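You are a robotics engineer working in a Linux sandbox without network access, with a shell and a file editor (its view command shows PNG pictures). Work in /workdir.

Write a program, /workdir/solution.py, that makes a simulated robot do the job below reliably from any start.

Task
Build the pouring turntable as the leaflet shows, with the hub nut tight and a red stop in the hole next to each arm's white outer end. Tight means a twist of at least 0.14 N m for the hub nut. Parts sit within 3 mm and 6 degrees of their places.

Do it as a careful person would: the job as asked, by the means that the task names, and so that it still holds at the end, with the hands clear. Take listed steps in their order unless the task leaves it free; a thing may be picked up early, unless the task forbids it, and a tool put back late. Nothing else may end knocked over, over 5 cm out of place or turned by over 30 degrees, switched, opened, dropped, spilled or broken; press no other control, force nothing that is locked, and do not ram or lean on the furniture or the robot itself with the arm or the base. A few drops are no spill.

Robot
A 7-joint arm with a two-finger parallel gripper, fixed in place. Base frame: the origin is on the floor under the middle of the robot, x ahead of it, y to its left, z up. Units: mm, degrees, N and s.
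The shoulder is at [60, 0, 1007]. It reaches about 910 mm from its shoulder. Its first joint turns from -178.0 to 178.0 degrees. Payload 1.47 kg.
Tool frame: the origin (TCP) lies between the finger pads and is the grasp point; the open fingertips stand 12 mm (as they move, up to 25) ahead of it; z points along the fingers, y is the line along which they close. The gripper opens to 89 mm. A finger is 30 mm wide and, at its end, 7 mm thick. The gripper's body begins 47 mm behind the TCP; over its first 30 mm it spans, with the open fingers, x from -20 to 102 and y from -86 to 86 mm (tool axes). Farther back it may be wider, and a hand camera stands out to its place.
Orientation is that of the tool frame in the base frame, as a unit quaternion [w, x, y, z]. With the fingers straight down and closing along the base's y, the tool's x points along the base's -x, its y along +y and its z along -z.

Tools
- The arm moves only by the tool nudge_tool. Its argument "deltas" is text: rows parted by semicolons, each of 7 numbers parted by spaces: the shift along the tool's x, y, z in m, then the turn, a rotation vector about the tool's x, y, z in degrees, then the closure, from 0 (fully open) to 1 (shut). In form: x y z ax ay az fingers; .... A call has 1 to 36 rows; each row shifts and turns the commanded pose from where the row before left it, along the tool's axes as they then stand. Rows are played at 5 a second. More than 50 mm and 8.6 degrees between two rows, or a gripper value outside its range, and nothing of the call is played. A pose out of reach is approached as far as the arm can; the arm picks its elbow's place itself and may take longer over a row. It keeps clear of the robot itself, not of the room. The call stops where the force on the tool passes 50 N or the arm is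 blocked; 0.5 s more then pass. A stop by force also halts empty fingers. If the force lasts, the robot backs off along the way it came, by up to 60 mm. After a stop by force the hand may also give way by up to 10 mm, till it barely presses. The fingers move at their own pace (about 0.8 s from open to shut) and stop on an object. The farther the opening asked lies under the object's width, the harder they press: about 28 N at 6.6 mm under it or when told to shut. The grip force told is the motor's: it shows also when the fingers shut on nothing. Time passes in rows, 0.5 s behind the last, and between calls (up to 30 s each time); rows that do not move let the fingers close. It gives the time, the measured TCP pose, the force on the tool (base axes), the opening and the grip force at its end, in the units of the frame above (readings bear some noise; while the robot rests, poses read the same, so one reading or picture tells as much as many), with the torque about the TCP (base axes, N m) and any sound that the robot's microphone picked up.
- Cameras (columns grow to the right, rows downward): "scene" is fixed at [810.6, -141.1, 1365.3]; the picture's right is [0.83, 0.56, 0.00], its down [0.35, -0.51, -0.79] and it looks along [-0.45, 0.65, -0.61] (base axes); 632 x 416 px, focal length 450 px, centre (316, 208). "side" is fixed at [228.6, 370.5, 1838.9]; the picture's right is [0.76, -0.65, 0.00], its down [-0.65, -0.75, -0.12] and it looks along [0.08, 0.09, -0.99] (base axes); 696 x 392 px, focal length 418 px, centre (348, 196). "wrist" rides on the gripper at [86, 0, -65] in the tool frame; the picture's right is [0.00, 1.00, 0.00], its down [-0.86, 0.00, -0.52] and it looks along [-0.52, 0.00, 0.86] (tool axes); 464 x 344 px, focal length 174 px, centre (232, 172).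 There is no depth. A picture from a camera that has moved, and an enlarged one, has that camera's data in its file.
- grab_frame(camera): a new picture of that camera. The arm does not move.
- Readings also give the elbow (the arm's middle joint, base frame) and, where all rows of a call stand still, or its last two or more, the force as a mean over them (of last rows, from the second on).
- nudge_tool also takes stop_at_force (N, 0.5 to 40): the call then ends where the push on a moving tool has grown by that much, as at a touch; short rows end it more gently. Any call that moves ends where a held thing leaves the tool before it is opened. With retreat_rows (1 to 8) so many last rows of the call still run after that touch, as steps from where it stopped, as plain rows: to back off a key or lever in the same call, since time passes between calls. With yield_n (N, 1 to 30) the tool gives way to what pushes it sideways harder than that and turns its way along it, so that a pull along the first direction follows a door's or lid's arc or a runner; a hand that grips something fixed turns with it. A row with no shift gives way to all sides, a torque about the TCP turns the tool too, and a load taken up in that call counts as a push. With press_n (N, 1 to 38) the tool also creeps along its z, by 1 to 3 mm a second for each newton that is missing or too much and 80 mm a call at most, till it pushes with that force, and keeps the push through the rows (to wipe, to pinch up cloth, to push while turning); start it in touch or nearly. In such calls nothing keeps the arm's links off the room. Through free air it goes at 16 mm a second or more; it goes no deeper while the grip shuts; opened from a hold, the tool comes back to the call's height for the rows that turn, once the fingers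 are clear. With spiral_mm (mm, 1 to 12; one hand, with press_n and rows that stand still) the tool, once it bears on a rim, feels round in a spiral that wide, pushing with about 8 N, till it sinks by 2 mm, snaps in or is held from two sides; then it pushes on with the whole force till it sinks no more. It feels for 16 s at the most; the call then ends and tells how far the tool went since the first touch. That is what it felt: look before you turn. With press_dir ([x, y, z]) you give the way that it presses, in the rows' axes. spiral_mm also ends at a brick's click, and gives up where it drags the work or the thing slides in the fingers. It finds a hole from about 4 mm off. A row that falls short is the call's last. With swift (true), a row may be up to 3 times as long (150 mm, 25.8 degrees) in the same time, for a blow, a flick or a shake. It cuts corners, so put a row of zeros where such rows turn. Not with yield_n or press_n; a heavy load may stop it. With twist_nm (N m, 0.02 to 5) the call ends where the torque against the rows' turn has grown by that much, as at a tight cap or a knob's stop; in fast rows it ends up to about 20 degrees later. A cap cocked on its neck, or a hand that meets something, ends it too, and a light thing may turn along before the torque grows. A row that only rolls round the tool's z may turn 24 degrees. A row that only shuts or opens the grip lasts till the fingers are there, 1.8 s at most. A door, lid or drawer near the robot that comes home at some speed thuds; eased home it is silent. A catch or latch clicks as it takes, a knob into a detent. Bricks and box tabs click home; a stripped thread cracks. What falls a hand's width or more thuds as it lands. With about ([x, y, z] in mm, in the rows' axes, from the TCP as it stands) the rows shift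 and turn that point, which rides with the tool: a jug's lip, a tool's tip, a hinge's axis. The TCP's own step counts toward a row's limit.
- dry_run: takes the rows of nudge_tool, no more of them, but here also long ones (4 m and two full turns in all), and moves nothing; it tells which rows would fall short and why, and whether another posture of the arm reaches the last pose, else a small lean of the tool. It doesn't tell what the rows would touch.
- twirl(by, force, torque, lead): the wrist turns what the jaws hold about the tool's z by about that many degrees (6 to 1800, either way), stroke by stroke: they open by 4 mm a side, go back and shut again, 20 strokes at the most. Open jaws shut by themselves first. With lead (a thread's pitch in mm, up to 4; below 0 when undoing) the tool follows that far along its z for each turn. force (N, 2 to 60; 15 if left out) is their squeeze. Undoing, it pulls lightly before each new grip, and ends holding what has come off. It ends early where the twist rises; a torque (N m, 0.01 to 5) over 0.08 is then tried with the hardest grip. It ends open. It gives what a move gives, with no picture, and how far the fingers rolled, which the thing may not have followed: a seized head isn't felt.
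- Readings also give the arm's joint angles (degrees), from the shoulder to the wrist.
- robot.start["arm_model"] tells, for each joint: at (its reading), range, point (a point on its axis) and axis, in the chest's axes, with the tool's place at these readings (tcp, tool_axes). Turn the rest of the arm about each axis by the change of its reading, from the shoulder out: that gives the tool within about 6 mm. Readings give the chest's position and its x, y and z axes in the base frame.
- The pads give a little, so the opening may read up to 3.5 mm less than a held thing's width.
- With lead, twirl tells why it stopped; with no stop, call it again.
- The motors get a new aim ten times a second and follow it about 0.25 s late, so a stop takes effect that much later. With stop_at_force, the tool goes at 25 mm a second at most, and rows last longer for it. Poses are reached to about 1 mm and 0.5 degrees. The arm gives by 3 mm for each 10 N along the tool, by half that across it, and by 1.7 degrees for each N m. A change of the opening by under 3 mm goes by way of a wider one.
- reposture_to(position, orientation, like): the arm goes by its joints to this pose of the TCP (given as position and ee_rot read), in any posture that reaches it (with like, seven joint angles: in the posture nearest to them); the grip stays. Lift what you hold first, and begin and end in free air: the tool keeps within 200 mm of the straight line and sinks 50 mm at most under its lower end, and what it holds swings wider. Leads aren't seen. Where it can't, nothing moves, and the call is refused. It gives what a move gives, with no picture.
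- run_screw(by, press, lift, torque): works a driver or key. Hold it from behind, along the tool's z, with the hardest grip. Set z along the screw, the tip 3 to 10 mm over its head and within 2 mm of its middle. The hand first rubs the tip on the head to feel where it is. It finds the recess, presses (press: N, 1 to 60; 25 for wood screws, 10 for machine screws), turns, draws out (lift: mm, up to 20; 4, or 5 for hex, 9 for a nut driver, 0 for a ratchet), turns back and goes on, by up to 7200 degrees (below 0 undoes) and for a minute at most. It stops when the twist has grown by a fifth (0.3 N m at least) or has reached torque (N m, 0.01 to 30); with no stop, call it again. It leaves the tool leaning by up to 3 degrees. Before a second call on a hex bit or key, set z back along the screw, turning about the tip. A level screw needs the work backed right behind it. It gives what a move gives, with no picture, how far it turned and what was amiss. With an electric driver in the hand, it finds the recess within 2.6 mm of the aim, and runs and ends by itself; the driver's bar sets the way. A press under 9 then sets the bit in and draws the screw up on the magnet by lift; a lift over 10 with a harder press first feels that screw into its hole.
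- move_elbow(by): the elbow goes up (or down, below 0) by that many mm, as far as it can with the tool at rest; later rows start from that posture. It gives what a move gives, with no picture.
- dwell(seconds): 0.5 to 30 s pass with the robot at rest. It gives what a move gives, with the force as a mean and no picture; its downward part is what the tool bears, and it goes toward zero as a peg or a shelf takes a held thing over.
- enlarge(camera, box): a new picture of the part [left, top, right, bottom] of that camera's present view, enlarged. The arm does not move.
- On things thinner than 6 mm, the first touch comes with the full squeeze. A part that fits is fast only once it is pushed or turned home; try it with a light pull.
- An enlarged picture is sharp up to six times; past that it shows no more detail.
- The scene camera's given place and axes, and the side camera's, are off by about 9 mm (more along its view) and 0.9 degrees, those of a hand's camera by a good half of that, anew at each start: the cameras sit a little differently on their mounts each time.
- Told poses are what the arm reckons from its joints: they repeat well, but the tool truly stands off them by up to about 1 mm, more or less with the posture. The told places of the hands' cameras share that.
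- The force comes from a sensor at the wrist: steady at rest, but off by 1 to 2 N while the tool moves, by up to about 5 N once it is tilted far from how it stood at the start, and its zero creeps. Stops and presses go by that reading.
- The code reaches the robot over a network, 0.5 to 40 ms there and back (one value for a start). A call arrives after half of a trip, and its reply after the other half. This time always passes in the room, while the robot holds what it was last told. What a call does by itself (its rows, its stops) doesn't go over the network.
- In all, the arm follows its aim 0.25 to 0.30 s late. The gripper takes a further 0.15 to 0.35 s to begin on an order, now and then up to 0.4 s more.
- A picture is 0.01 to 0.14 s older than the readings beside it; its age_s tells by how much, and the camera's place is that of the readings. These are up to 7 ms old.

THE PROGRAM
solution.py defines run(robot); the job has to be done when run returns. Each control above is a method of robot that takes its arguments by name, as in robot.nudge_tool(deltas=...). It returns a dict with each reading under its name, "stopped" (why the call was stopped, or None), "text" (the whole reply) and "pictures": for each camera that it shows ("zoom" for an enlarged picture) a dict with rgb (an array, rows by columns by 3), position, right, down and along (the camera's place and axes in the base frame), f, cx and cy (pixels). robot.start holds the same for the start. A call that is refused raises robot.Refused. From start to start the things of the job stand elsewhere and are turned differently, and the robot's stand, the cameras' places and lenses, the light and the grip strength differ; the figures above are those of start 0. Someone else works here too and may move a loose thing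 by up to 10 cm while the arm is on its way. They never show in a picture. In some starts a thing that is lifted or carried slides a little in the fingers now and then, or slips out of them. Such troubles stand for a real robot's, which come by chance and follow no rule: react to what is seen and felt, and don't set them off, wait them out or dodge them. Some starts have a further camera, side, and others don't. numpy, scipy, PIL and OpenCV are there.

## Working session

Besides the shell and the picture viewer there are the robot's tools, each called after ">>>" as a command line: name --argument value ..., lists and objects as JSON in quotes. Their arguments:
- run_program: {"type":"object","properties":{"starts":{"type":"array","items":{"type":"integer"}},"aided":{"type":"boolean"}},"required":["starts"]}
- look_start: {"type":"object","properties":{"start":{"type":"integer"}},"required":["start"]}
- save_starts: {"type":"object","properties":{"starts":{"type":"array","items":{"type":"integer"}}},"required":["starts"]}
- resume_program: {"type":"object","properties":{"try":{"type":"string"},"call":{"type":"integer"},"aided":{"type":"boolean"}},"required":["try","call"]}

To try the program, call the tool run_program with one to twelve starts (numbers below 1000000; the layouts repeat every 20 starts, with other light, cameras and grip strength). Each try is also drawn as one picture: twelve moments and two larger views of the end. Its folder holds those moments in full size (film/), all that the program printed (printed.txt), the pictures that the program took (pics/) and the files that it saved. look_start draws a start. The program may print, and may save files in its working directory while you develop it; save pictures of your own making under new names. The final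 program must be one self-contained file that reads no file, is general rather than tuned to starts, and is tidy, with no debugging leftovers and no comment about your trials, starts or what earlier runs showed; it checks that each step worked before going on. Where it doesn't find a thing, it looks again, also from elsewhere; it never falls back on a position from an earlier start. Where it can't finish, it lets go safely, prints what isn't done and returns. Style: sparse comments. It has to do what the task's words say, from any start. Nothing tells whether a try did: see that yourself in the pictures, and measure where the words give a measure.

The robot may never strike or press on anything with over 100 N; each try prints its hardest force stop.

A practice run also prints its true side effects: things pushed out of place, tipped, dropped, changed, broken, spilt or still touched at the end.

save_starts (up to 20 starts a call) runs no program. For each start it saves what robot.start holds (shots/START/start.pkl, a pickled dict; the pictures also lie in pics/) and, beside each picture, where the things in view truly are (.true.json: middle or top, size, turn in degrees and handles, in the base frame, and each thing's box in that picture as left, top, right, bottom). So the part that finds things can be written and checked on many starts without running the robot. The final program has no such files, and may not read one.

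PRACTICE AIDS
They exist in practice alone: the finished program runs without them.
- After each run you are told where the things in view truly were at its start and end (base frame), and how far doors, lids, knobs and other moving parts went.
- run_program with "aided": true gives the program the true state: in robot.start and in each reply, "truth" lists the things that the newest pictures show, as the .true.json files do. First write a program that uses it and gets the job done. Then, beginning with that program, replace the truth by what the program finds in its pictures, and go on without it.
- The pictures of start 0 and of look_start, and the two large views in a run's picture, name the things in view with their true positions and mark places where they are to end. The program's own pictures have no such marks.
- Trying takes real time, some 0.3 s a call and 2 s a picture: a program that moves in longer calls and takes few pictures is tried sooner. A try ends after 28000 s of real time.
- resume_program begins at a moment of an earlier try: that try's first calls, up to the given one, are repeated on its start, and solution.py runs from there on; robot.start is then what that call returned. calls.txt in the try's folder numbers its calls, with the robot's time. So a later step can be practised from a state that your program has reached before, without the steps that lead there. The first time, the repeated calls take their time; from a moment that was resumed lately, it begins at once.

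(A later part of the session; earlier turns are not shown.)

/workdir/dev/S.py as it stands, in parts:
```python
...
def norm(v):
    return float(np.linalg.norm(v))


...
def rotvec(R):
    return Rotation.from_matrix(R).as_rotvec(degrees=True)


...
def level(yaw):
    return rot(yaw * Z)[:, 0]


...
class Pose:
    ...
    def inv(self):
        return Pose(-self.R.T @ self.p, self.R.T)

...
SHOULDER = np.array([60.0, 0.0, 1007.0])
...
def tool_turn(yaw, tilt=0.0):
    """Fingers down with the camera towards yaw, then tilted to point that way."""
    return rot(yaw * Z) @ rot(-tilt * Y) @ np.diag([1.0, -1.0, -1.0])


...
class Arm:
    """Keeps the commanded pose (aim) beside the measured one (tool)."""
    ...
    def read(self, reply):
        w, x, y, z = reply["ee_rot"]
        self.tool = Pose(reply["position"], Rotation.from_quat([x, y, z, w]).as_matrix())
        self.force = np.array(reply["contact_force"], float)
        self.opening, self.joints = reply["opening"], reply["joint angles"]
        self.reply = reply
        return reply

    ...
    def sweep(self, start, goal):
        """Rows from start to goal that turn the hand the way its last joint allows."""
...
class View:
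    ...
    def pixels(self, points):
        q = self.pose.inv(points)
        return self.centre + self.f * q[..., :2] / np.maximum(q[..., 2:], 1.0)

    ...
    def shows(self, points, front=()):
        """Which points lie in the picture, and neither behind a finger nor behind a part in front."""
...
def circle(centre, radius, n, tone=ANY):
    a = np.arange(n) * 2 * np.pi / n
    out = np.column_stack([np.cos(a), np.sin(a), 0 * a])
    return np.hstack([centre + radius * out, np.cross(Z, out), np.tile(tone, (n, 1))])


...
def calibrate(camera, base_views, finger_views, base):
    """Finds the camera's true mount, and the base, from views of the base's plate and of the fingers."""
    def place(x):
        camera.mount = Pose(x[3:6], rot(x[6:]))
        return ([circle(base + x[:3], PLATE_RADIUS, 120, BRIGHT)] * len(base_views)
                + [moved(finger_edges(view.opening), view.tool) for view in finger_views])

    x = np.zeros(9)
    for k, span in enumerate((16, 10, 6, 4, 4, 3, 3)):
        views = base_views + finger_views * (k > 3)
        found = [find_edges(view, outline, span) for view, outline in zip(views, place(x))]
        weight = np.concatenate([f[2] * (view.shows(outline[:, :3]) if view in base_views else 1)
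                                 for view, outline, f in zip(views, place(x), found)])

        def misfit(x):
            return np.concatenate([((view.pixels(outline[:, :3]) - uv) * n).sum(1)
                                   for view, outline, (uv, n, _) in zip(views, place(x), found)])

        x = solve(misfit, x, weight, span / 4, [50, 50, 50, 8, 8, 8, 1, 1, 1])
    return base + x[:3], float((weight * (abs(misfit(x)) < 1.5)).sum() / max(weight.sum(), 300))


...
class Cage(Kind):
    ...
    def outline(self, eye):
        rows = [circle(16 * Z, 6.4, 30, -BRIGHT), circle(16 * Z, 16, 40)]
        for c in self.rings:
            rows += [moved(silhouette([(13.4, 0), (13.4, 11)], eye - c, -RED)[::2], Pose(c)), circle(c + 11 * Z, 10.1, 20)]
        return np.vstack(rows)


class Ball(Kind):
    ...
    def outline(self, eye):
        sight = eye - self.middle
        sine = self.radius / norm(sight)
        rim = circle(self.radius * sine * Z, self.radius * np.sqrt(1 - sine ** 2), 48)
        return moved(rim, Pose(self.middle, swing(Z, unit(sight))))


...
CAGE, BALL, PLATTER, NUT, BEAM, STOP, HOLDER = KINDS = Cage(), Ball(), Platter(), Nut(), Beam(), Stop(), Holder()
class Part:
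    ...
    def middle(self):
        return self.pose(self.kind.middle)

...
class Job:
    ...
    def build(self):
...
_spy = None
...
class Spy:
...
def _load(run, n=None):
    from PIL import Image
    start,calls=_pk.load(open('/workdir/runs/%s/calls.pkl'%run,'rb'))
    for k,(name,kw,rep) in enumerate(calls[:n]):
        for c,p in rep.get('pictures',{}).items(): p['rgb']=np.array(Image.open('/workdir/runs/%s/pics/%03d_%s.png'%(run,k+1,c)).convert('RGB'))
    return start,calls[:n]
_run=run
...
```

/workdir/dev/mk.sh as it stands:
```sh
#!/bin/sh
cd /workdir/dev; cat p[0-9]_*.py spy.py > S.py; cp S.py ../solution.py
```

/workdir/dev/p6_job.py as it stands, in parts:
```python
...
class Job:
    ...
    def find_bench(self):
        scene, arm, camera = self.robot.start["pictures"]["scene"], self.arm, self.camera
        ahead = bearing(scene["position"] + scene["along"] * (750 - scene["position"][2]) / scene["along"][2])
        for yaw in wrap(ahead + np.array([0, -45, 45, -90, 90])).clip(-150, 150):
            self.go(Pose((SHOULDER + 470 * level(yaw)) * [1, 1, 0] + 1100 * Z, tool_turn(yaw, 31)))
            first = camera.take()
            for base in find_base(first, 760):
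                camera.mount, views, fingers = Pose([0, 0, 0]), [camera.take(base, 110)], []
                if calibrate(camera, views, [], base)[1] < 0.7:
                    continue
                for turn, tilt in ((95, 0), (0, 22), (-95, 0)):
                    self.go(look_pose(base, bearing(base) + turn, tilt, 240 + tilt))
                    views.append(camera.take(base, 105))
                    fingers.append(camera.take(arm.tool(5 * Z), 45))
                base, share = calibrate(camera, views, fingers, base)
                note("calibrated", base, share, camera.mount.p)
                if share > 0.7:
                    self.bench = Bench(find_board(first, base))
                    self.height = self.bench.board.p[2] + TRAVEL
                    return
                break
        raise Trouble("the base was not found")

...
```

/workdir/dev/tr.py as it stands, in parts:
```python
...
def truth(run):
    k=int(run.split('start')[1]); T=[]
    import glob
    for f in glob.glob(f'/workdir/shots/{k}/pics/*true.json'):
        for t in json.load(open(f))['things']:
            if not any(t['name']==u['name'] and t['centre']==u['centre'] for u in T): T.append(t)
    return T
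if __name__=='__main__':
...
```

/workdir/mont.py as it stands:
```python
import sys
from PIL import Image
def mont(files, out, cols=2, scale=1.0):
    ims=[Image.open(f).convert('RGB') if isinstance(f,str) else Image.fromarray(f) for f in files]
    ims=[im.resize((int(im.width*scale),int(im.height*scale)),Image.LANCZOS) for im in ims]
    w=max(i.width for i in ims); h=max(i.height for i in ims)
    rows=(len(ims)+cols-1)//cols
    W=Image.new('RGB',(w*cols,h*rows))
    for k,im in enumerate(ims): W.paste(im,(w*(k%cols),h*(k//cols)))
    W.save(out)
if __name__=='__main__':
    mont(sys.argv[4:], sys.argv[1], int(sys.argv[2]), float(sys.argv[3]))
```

>>> run_program --starts '[2,8]' --aided true

```text
start 2: the program ran to its end; ended at 19 s after 16 calls; force stops 0; side effects: none; picture: runs/008_start2/film.png
truly, at the start (base frame, mm): ball cage middle [508.0, 313.0, 749.0], turned -46.0 degrees; steel ball middle [413.0, 108.0, 739.0], turned -41.0 degrees; steel ball middle [432.0, 397.0, 750.0], turned 81.0 degrees; steel ball middle [251.0, 374.0, 750.0], turned -136.0 degrees; steel ball middle [414.0, 227.0, 750.0], turned 153.0 degrees; steel ball middle [277.0, 246.0, 739.0], turned -149.0 degrees; steel ball middle [459.0, 197.0, 750.0], turned 17.0 degrees; turntable platter middle [139.0, 743.0, 756.0], turned -49.0 degrees; turntable arm middle [-86.0, 639.0, 748.0], turned 114.0 degrees; canvas stop middle [163.0, 511.0, 758.0], turned -9.0 degrees; turntable arm middle [16.0, 590.0, 748.0], turned -148.0 degrees; canvas stop middle [141.0, 378.0, 747.0], turned -131.0 degrees; turntable arm middle [64.0, 565.0, 748.0], turned 45.0 degrees; canvas stop middle [184.0, 366.0, 758.0], turned 79.0 degrees; turntable arm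 middle [105.0, 524.0, 748.0], turned 45.0 degrees; canvas stop middle [193.0, 326.0, 747.0], turned 131.0 degrees
truly, at the end (base frame, mm): ball cage middle [508.0, 313.0, 749.0], turned -46.0 degrees; steel ball middle [413.0, 108.0, 739.0], turned -41.0 degrees; steel ball middle [432.0, 397.0, 750.0], turned 81.0 degrees; steel ball middle [251.0, 374.0, 750.0], turned -136.0 degrees; steel ball middle [414.0, 227.0, 750.0], turned 153.0 degrees; steel ball middle [277.0, 246.0, 739.0], turned -149.0 degrees; steel ball middle [459.0, 197.0, 750.0], turned 17.0 degrees; turntable platter middle [139.0, 743.0, 756.0], turned -49.0 degrees; turntable arm middle [-86.0, 639.0, 748.0], turned 114.0 degrees; canvas stop middle [163.0, 511.0, 758.0], turned -9.0 degrees; turntable arm middle [16.0, 590.0, 748.0], turned -148.0 degrees; canvas stop middle [141.0, 378.0, 747.0], turned -131.0 degrees; turntable arm middle [64.0, 565.0, 748.0], turned 45.0 degrees; canvas stop middle [184.0, 366.0, 758.0], turned 79.0 degrees; turntable arm middle [105.0, 524.0, 748.0], turned 45.0 degrees; canvas stop middle [193.0, 326.0, 747.0], turned 131.0 degrees
Not done: no way to a pose

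start 8: the program ran to its end; ended at 19 s after 16 calls; force stops 0; side effects: none; picture: runs/008_start8/film.png
truly, at the start (base frame, mm): ball cage middle [795.0, 342.0, 749.0], turned -34.0 degrees; steel ball middle [522.0, 316.0, 750.0], turned -159.0 degrees; steel ball middle [604.0, 109.0, 739.0], turned 176.0 degrees; steel ball middle [699.0, 163.0, 750.0], turned 9.0 degrees; steel ball middle [583.0, 381.0, 750.0], turned -61.0 degrees; steel ball middle [696.0, 229.0, 750.0], turned 103.0 degrees; steel ball middle [708.0, 419.0, 750.0], turned 138.0 degrees; turntable platter middle [339.0, 743.0, 756.0], turned -45.0 degrees; turntable arm middle [104.0, 722.0, 748.0], turned 19.0 degrees; canvas stop middle [355.0, 554.0, 758.0], turned 137.0 degrees; turntable arm middle [200.0, 641.0, 748.0], turned 45.0 degrees; canvas stop middle [341.0, 501.0, 758.0], turned 60.0 degrees; turntable arm middle [241.0, 600.0, 748.0], turned 45.0 degrees; canvas stop middle [367.0, 375.0, 747.0], turned -62.0 degrees; turntable arm middle [282.0, 559.0, 748.0], turned 45.0 degrees; canvas stop middle [426.0, 369.0, 760.0], turned -45.0 degrees
truly, at the end (base frame, mm): ball cage middle [795.0, 342.0, 749.0], turned -34.0 degrees; steel ball middle [522.0, 316.0, 750.0], turned -159.0 degrees; steel ball middle [604.0, 109.0, 739.0], turned 176.0 degrees; steel ball middle [699.0, 163.0, 750.0], turned 9.0 degrees; steel ball middle [583.0, 381.0, 750.0], turned -61.0 degrees; steel ball middle [696.0, 229.0, 750.0], turned 103.0 degrees; steel ball middle [708.0, 419.0, 750.0], turned 138.0 degrees; turntable platter middle [339.0, 743.0, 756.0], turned -45.0 degrees; turntable arm middle [104.0, 722.0, 748.0], turned 19.0 degrees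; canvas stop middle [355.0, 554.0, 758.0], turned 137.0 degrees; turntable arm middle [200.0, 641.0, 748.0], turned 45.0 degrees; canvas stop middle [341.0, 501.0, 758.0], turned 60.0 degrees; turntable arm middle [241.0, 600.0, 748.0], turned 45.0 degrees; canvas stop middle [367.0, 375.0, 747.0], turned -62.0 degrees; turntable arm middle [282.0, 559.0, 748.0], turned 45.0 degrees; canvas stop middle [426.0, 369.0, 760.0], turned -45.0 degrees
Not done: no way to a pose
```

```bash
cd /workdir/dev && cat > off.py <<'E'
import sys,types,traceback; sys.path.insert(0,'/workdir'); import S, numpy as np
from mont import mont
class End(Exception): pass
class Robot:
    Refused=RuntimeError
    def __getattr__(s,n):
        def f(**kw): raise End(n)
        return f
def play(run,n=None,log='/tmp/off.txt'):
    """Replays a try offline up to call n; gives the job and the frames at that moment."""
    if log: open(log,'w').close()
    start,past=S._load(run,n); S._spy=S.Spy(Robot(),log=log,past=past,start=start)
    job=S.Job(S._spy); frames={}
    try: job.build()
    except Exception as e:
        if not isinstance(e,End): traceback.print_exc()
        for f,_ in traceback.walk_tb(e.__traceback__): frames[f.f_code.co_name]=types.SimpleNamespace(**f.f_locals)
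    return job,frames
def view(job,n):
    calls=S._spy.calls; arm=job.arm
    rep=[r for _,_,r in calls[:n] if 'opening' in r][-1]; keep=arm.opening; arm.opening=rep['opening']
    v=S.View(job.camera,next(iter(calls[n-1][2]['pictures'].values()))); arm.opening=keep; return v
def draw(v,parts=(),z=1.5,gamma=0.7):
    import cv2
    im=cv2.resize((255*(v.rgb/255)**gamma).astype(np.uint8),None,fx=z,fy=z,interpolation=cv2.INTER_CUBIC)
    for kind,pose in parts:
        P=pose(kind.outline(pose.inv(v.pose.p))[:,:3]); ok=v.shows(P)
        for u,o in zip((v.pixels(P)+.5)*z,ok): cv2.circle(im,tuple(int(k) for k in u.clip(-9999,9999)),1 if z>1.2 else 0,(0,255,0) if o else (0,90,255),-1)
    return im
if __name__=='__main__': play(sys.argv[1],int(sys.argv[2]) if sys.argv[2:] else None,None)
E
python3 - <<'E'
from off import *
job,F=play('008_start2',log=None)
s=F['sweep']; print(s.start.p,s.goal.p,s.lean0,s.lean1,s.yaw0,s.yaw1,job.arm.joints, [ (round(S.norm(x.p)),round(S.norm(S.rotvec(x.R)))) for x in s.steps][:3],[ (round(S.norm(x.p)),round(S.norm(S.rotvec(x.R)))) for x in s.steps][-3:])
E
```

```text
Traceback (most recent call last):
  File "<stdin>", line 2, in <module>
  File "/workdir/dev/off.py", line 12, in play
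    start,past=S._load(run,n); S._spy=S.Spy(Robot(),log=log,past=past,start=start)
               ~~~~~~~^^^^^^^
  File "/workdir/dev/S.py", line 1269, in _load
    for c,p in rep.get('pictures',{}).items(): p['rgb']=np.array(Image.open('/workdir/runs/%s/pics/%03d_%s.png'%(run,k+1,c)).convert('RGB'))
                                                                 ~~~~~~~~~~^^^^^^^^^^^^^^^^^^^^^^^^^^^^^^^^^^^^^^^^^^^^^^^^^
FileNotFoundError: [Errno 2] No such file or directory: '/workdir/runs/008_start2/pics/006_wrist.png'
```

```bash
cd /workdir/dev && ls ../runs/008_start2/pics/*.png; cut -c1-100 ../runs/008_start2/calls.txt; cat ../runs/008_start2/log.txt; wc -l p*_*.py spy.py; ls p*_*
```

```text
../runs/008_start2/pics/000_scene.png
../runs/008_start2/pics/000_side.png
../runs/008_start2/pics/000_wrist.png
../runs/008_start2/pics/002_wrist.png
../runs/008_start2/pics/003_zoom.png
../runs/008_start2/pics/004_zoom.png
../runs/008_start2/pics/007_wrist.png
../runs/008_start2/pics/008_zoom.png
../runs/008_start2/pics/009_zoom.png
../runs/008_start2/pics/011_wrist.png
../runs/008_start2/pics/012_zoom.png
../runs/008_start2/pics/013_zoom.png
../runs/008_start2/pics/016_wrist.png
../runs/008_start2/pics/017_zoom.png
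../runs/008_start2/pics/018_zoom.png
1 4.0 s nudge_tool
2 4.0 s grab_frame
3 4.1 s enlarge
4 4.2 s enlarge
5 6.7 s nudge_tool
6 6.8 s grab_frame
7 6.8 s enlarge
8 6.9 s enlarge
9 10.7 s nudge_tool
10 10.7 s grab_frame
11 10.8 s enlarge
12 10.8 s enlarge
13 19.1 s nudge_tool
14 19.1 s grab_frame
15 19.2 s enlarge
16 19.2 s enlarge
   77 p0_head.py
  157 p1_arm.py
  109 p2_view.py
  166 p3_fit.py
  241 p4_parts.py
  187 p5_scene.py
  287 p6_job.py
   58 spy.py
 1282 total
p0_head.py
p1_arm.py
p2_view.py
p3_fit.py
p4_parts.py
p5_scene.py
p6_job.pycat: ../runs/008_start2/log.txt: No such file or directory
```

```bash
cd /workdir/dev && python3 - <<'E'
s=open('p3_fit.py').read()
s=s.replace("max(weight.sum(), 300))","max(weight.sum(), 80 * len(base_views)))")
open('p3_fit.py','w').write(s)
s=open('spy.py').read()
s=s.replace('''    for k,(name,kw,rep) in enumerate(calls[:n]):
        for c,p in rep.get('pictures',{}).items(): p['rgb']=np.array(Image.open('/workdir/runs/%s/pics/%03d_%s.png'%(run,k+1,c)).convert('RGB'))
''','''    import glob
    files=iter(sorted((f for f in glob.glob('/workdir/runs/%s/pics/*.png'%run) if '/000_' not in f),key=lambda f:int(f.split('/')[-1].split('_')[0])))
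    for k,(name,kw,rep) in enumerate(calls[:n]):
        for c,p in rep.get('pictures',{}).items(): p['rgb']=np.array(Image.open(next(files)).convert('RGB'))
''')
open('spy.py','w').write(s)
E
./mk.sh; python3 - <<'E'
from S import *
import types
arm=Arm.__new__(Arm); arm.joints=[0]*7
P=lambda yaw: Pose((SHOULDER + 470 * level(yaw)) * [1, 1, 0] + 1100 * Z, tool_turn(yaw, 31))
for a,b in ((40,-5),(-5,85),(85,-50),(-50,130)):
    try: print(len(arm.sweep(P(a),P(b))))
    except Trouble: print('no',a,b)
E
```

```text
8
14
33
no -50 130
```

```bash
cd /workdir/dev && sed -i 's/np.array(\[0, -45, 45, -90, 90\])/np.array([0, -45, -90, -20, 45, 90])/' p6_job.py && ./mk.sh
```

```text
(no output)
```

>>> run_program --starts '[2]' --aided true

```text
start 2: the program ran to its end; ended at 264 s after 139 calls; force stops 0; side effects: none; picture: runs/009_start2/film.png
truly, at the start (base frame, mm): ball cage middle [508.0, 313.0, 749.0], turned -46.0 degrees; steel ball middle [413.0, 108.0, 739.0], turned -41.0 degrees; steel ball middle [432.0, 397.0, 750.0], turned 81.0 degrees; steel ball middle [251.0, 374.0, 750.0], turned -136.0 degrees; steel ball middle [414.0, 227.0, 750.0], turned 153.0 degrees; steel ball middle [277.0, 246.0, 739.0], turned -149.0 degrees; steel ball middle [459.0, 197.0, 750.0], turned 17.0 degrees; turntable platter middle [139.0, 743.0, 756.0], turned -49.0 degrees; turntable arm middle [-86.0, 639.0, 748.0], turned 114.0 degrees; canvas stop middle [163.0, 511.0, 758.0], turned -9.0 degrees; turntable arm middle [16.0, 590.0, 748.0], turned -148.0 degrees; canvas stop middle [141.0, 378.0, 747.0], turned -131.0 degrees; turntable arm middle [64.0, 565.0, 748.0], turned 45.0 degrees; canvas stop middle [184.0, 366.0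, 758.0], turned 79.0 degrees; turntable arm middle [105.0, 524.0, 748.0], turned 45.0 degrees; canvas stop middle [193.0, 326.0, 747.0], turned 131.0 degrees
truly, at the end (base frame, mm): ball cage middle [318.0, 488.0, 769.0], turned 135.0 degrees; steel ball middle [336.0, 555.0, 770.0], turned 152.0 degrees; steel ball middle [253.0, 471.0, 770.0], turned 110.0 degrees; steel ball middle [385.0, 506.0, 770.0], turned -128.0 degrees; steel ball middle [366.0, 439.0, 770.0], turned -74.0 degrees; steel ball middle [277.0, 246.0, 739.0], turned -149.0 degrees; steel ball middle [270.0, 537.0, 770.0], turned 68.0 degrees; turntable platter middle [139.0, 743.0, 756.0], turned -49.0 degrees; turntable arm middle [-86.0, 639.0, 748.0], turned 114.0 degrees; canvas stop middle [163.0, 511.0, 758.0], turned -9.0 degrees; turntable arm middle [16.0, 590.0, 748.0], turned -148.0 degrees; canvas stop middle [141.0, 378.0, 747.0], turned -131.0 degrees; turntable arm middle [64.0, 565.0, 748.0], turned 45.0 degrees; canvas stop middle [184.0, 366.0, 758.0], turned 79.0 degrees; turntable arm middle [105.0, 524.0, 748.0], turned 45.0 degrees; canvas stop middle [193.0, 326.0, 747.0], turned 131.0 degrees
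Not done: there is no grasp on the ball
```

```bash
cd /workdir; cut -c1-330 runs/009_start2/log.txt | head -150
```

```text
 12   14 calibrated [317.1 486.9 762.6] 1.00 [-3.  -2.2 -7.6]
 19   18 survey cage:84(e2) ball:83(e2) ball:63(e2) ball:60(e4) ball:77(e3) ball:78(e2) ball:87(e16) plat:77(e2) hub :95(t15 z0) arm:96(e2) arm:96(e2) arm:96(e2) arm:96(e2) stop:84(e10) stop:86(e2) stop:82(e2) stop:83(e2)
 23   30 inspect cage:85(e3) ball:78(e3) ball:75(e7) ball:68(e3) [507.1 311.3 742.6]
 23   30 plan cage 0.69 45 [-10.    0.   20.1] 20.00 [467.3 -30.7  41.9 110.1]
 25   40 pregrasp cage 0.89 [ 0.4 -0.4 -0.2] [-0.2  0.  -0. ] <pic 25>
 28   46 gripped 32.00 [-0.2 -0.3  0.6]
 31   53 inhand cage 0.79 [-0.5 -0.1 -0.2] [0.2 0.2 0. ] <pic 31>
 33   61 lower [ 0.3  0.8 -0.8] [ 0.  -0.1  1.3] None
 34   62 pushed [ 0.3  0.8 -0.8] [ 0.1 -1.   4.5] [0.14, -0.02, -0.07] None
 37   66 check cage 0.72 [ 0.1  0.4 -0.8] [ 0.  -0.4  0.2] <pic 37>
 41   75 inspect ball:71(e2) ball:69(e3) ball:79(e3) [408.2 116.1 742.6]
 41   75 plan ball 1.73 32 [-8. -0. 19.] 0.00 [284.6   0.   22.7 149.4]
 43   81 pregrasp ball 0.94 [-0.8  0.  -0.3] [0. 0. 0.] <pic 43>
 46   86 gripped 18.90 [ 0.  -0.4 -0.2]
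 49   95 inhand ball 0.60 [-2.1  0.1  1.9] [ 0. -0. -0.] <pic 49>
 50   95 refit cage 0.72 [ 0.3 -0.   0.9] [ 0.   0.2 -0.1] <pic 50>
 55  101 check ball 0.35 [ 3.  9. 13.] [-0. -0. -0.] <pic 55>
 59  109 inspect ball:54(e2) ball:77(e2) hub :84(t7 z-0) stop:89(e2) stop:86(e2) stop:86(e2) [250.3 373.6 742.6]
 59  109 plan ball 0.93 32 [-4.   0.  20.5] 0.00 [346.1   0.   28.5  14.9]
 61  115 pregrasp ball 0.87 [-0.2 -0.3 -0. ] [-0.  0.  0.] <pic 61>
 64  120 gripped 18.90 [-0.5 -0.4 -0.4]
 67  124 inhand ball 0.75 [-0.6  0.1 -0.4] [ 0. -0.  0.] <pic 67>
 68  124 refit cage 0.64 [ 0.1 -0.9 -1.7] [-0.2  0.4 -0.1] <pic 68>
 73  130 check ball 0.53 [ 5.9  7.6 14.5] [-0. -0. -0.] <pic 73>
 77  137 inspect ball:67(e2) ball:70(e4) [457.3 196.9 742.6]
 77  137 plan ball 0.83 32 [ 0.   0.  20.5] 0.00 [367.2   0.   30.1  -0. ]
 79  141 pregrasp ball 0.89 [ 0.2 -1.2  0.2] [-0. -0.  0.] <pic 79>
 82  146 gripped 18.90 [-0.1 -0.4 -0.3]
 85  151 inhand ball 0.90 [ 0.   0.  -1.2] [ 0. -0.  0.] <pic 85>
 86  151 refit cage 0.69 [0.6 0.1 1. ] [-0.2 -0.4  0.2] <pic 86>
 91  158 check ball 0.47 [-0.  10.5 15.8] [ 0. -0. -0.] <pic 91>
 95  165 inspect ball:53(e7) [411.9 225.9 742.6]
 95  165 plan ball 0.56 32 [ 0. -0. 19.] 8.00 [354.1 -13.9  33.4 119.6]
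 97  173 pregrasp ball 0.80 [ 1.4 -1.5 -1.6] [-0.  0.  0.] <pic 97>
100  178 gripped 18.90 [-0.4 -0.7  0.1]
103  185 inhand ball 0.93 [-2.4  0.1  4.1] [ 0. -0.  0.] <pic 103>
104  185 refit cage 0.65 [-1.1  0.2 -1. ] [0.  0.3 0. ] <pic 104>
109  191 check ball 0.58 [-0.2  0.7  3.9] [ 0. -0. -0.] <pic 109>
113  199 inspect ball:54(e4) ball:36(e98 t0/2) [429.7 396.  742.6]
113  199 plan ball 0.50 32 [ 0.  0. 19.] 0.00 [465.6   0.   39.   -0. ]
115  206 pregrasp ball 0.90 [ 0.7  0.6 -1. ] [-0.  0.  0.] <pic 115>
118  210 gripped 18.90 [-0.4 -0.5  0. ]
121  215 inhand ball 0.73 [-2.   0.1  2.3] [ 0. -0.  0.] <pic 121>
122  215 refit cage 0.69 [ 0.2 -0.5 -0.3] [-0.1 -0.1  0. ] <pic 122>
127  221 check ball 0.57 [1.6 5.  6.1] [ 0. -0. -0.] <pic 127>
131  235 inspect ball:63(e4) hub :77(t6 z-1) stop:83(e2) [275.9 245.  742.6]
131  235 TROUBLE there is no grasp on the ball
135  250 inspect ball:61(e2) stop:82(e2) [276.4 245.9 742.6]
135  250 TROUBLE there is no grasp on the ball
139  264 inspect ball:65(e3) hub :76(t6 z-0) stop:83(e2) [276.5 245.6 742.6]
139  264 TROUBLE there is no grasp on the ball
```

```bash
cd /workdir/dev && python3 - <<'E'
from off import *
from S import *
ims=[]
job,F=play('009_start2',95); b=[p for p in job.bench.loose if p.kind is BALL and norm(p.middle[:2]-[414,227])<20][0]
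for n in (93,95): ims.append(draw(view(job,n),[(BALL,b.pose)],4)[500:900,700:1200].copy())
job,F=play('009_start2',97); ims.append(draw(view(job,97),[(BALL,F['take'].pose)],1.1))
job,F=play('009_start2',139)
for n in (103,104,109,49,55,139): ims.append(draw(view(job,n),[],1.1))
mont(ims,'/tmp/a.png',3,0.9)
E
```

```text
Traceback (most recent call last):
  File "/workdir/dev/off.py", line 14, in play
    try: job.build()
         ~~~~~~~~~^^
  File "/workdir/dev/S.py", line 1196, in build
    self.fit_all(BALL, [Seat(cage, Pose(c + BALL_DROP * Z)) for c in CAGE.rings])
    ~~~~~~~~~~~~^^^^^^^^^^^^^^^^^^^^^^^^^^^^^^^^^^^^^^^^^^^^^^^^^^^^^^^^^^^^^^^^^
  File "/workdir/dev/S.py", line 1166, in fit_all
    raise Trouble("there is no grasp on the %s" % kind.name)
S.Trouble: there is no grasp on the ball
```

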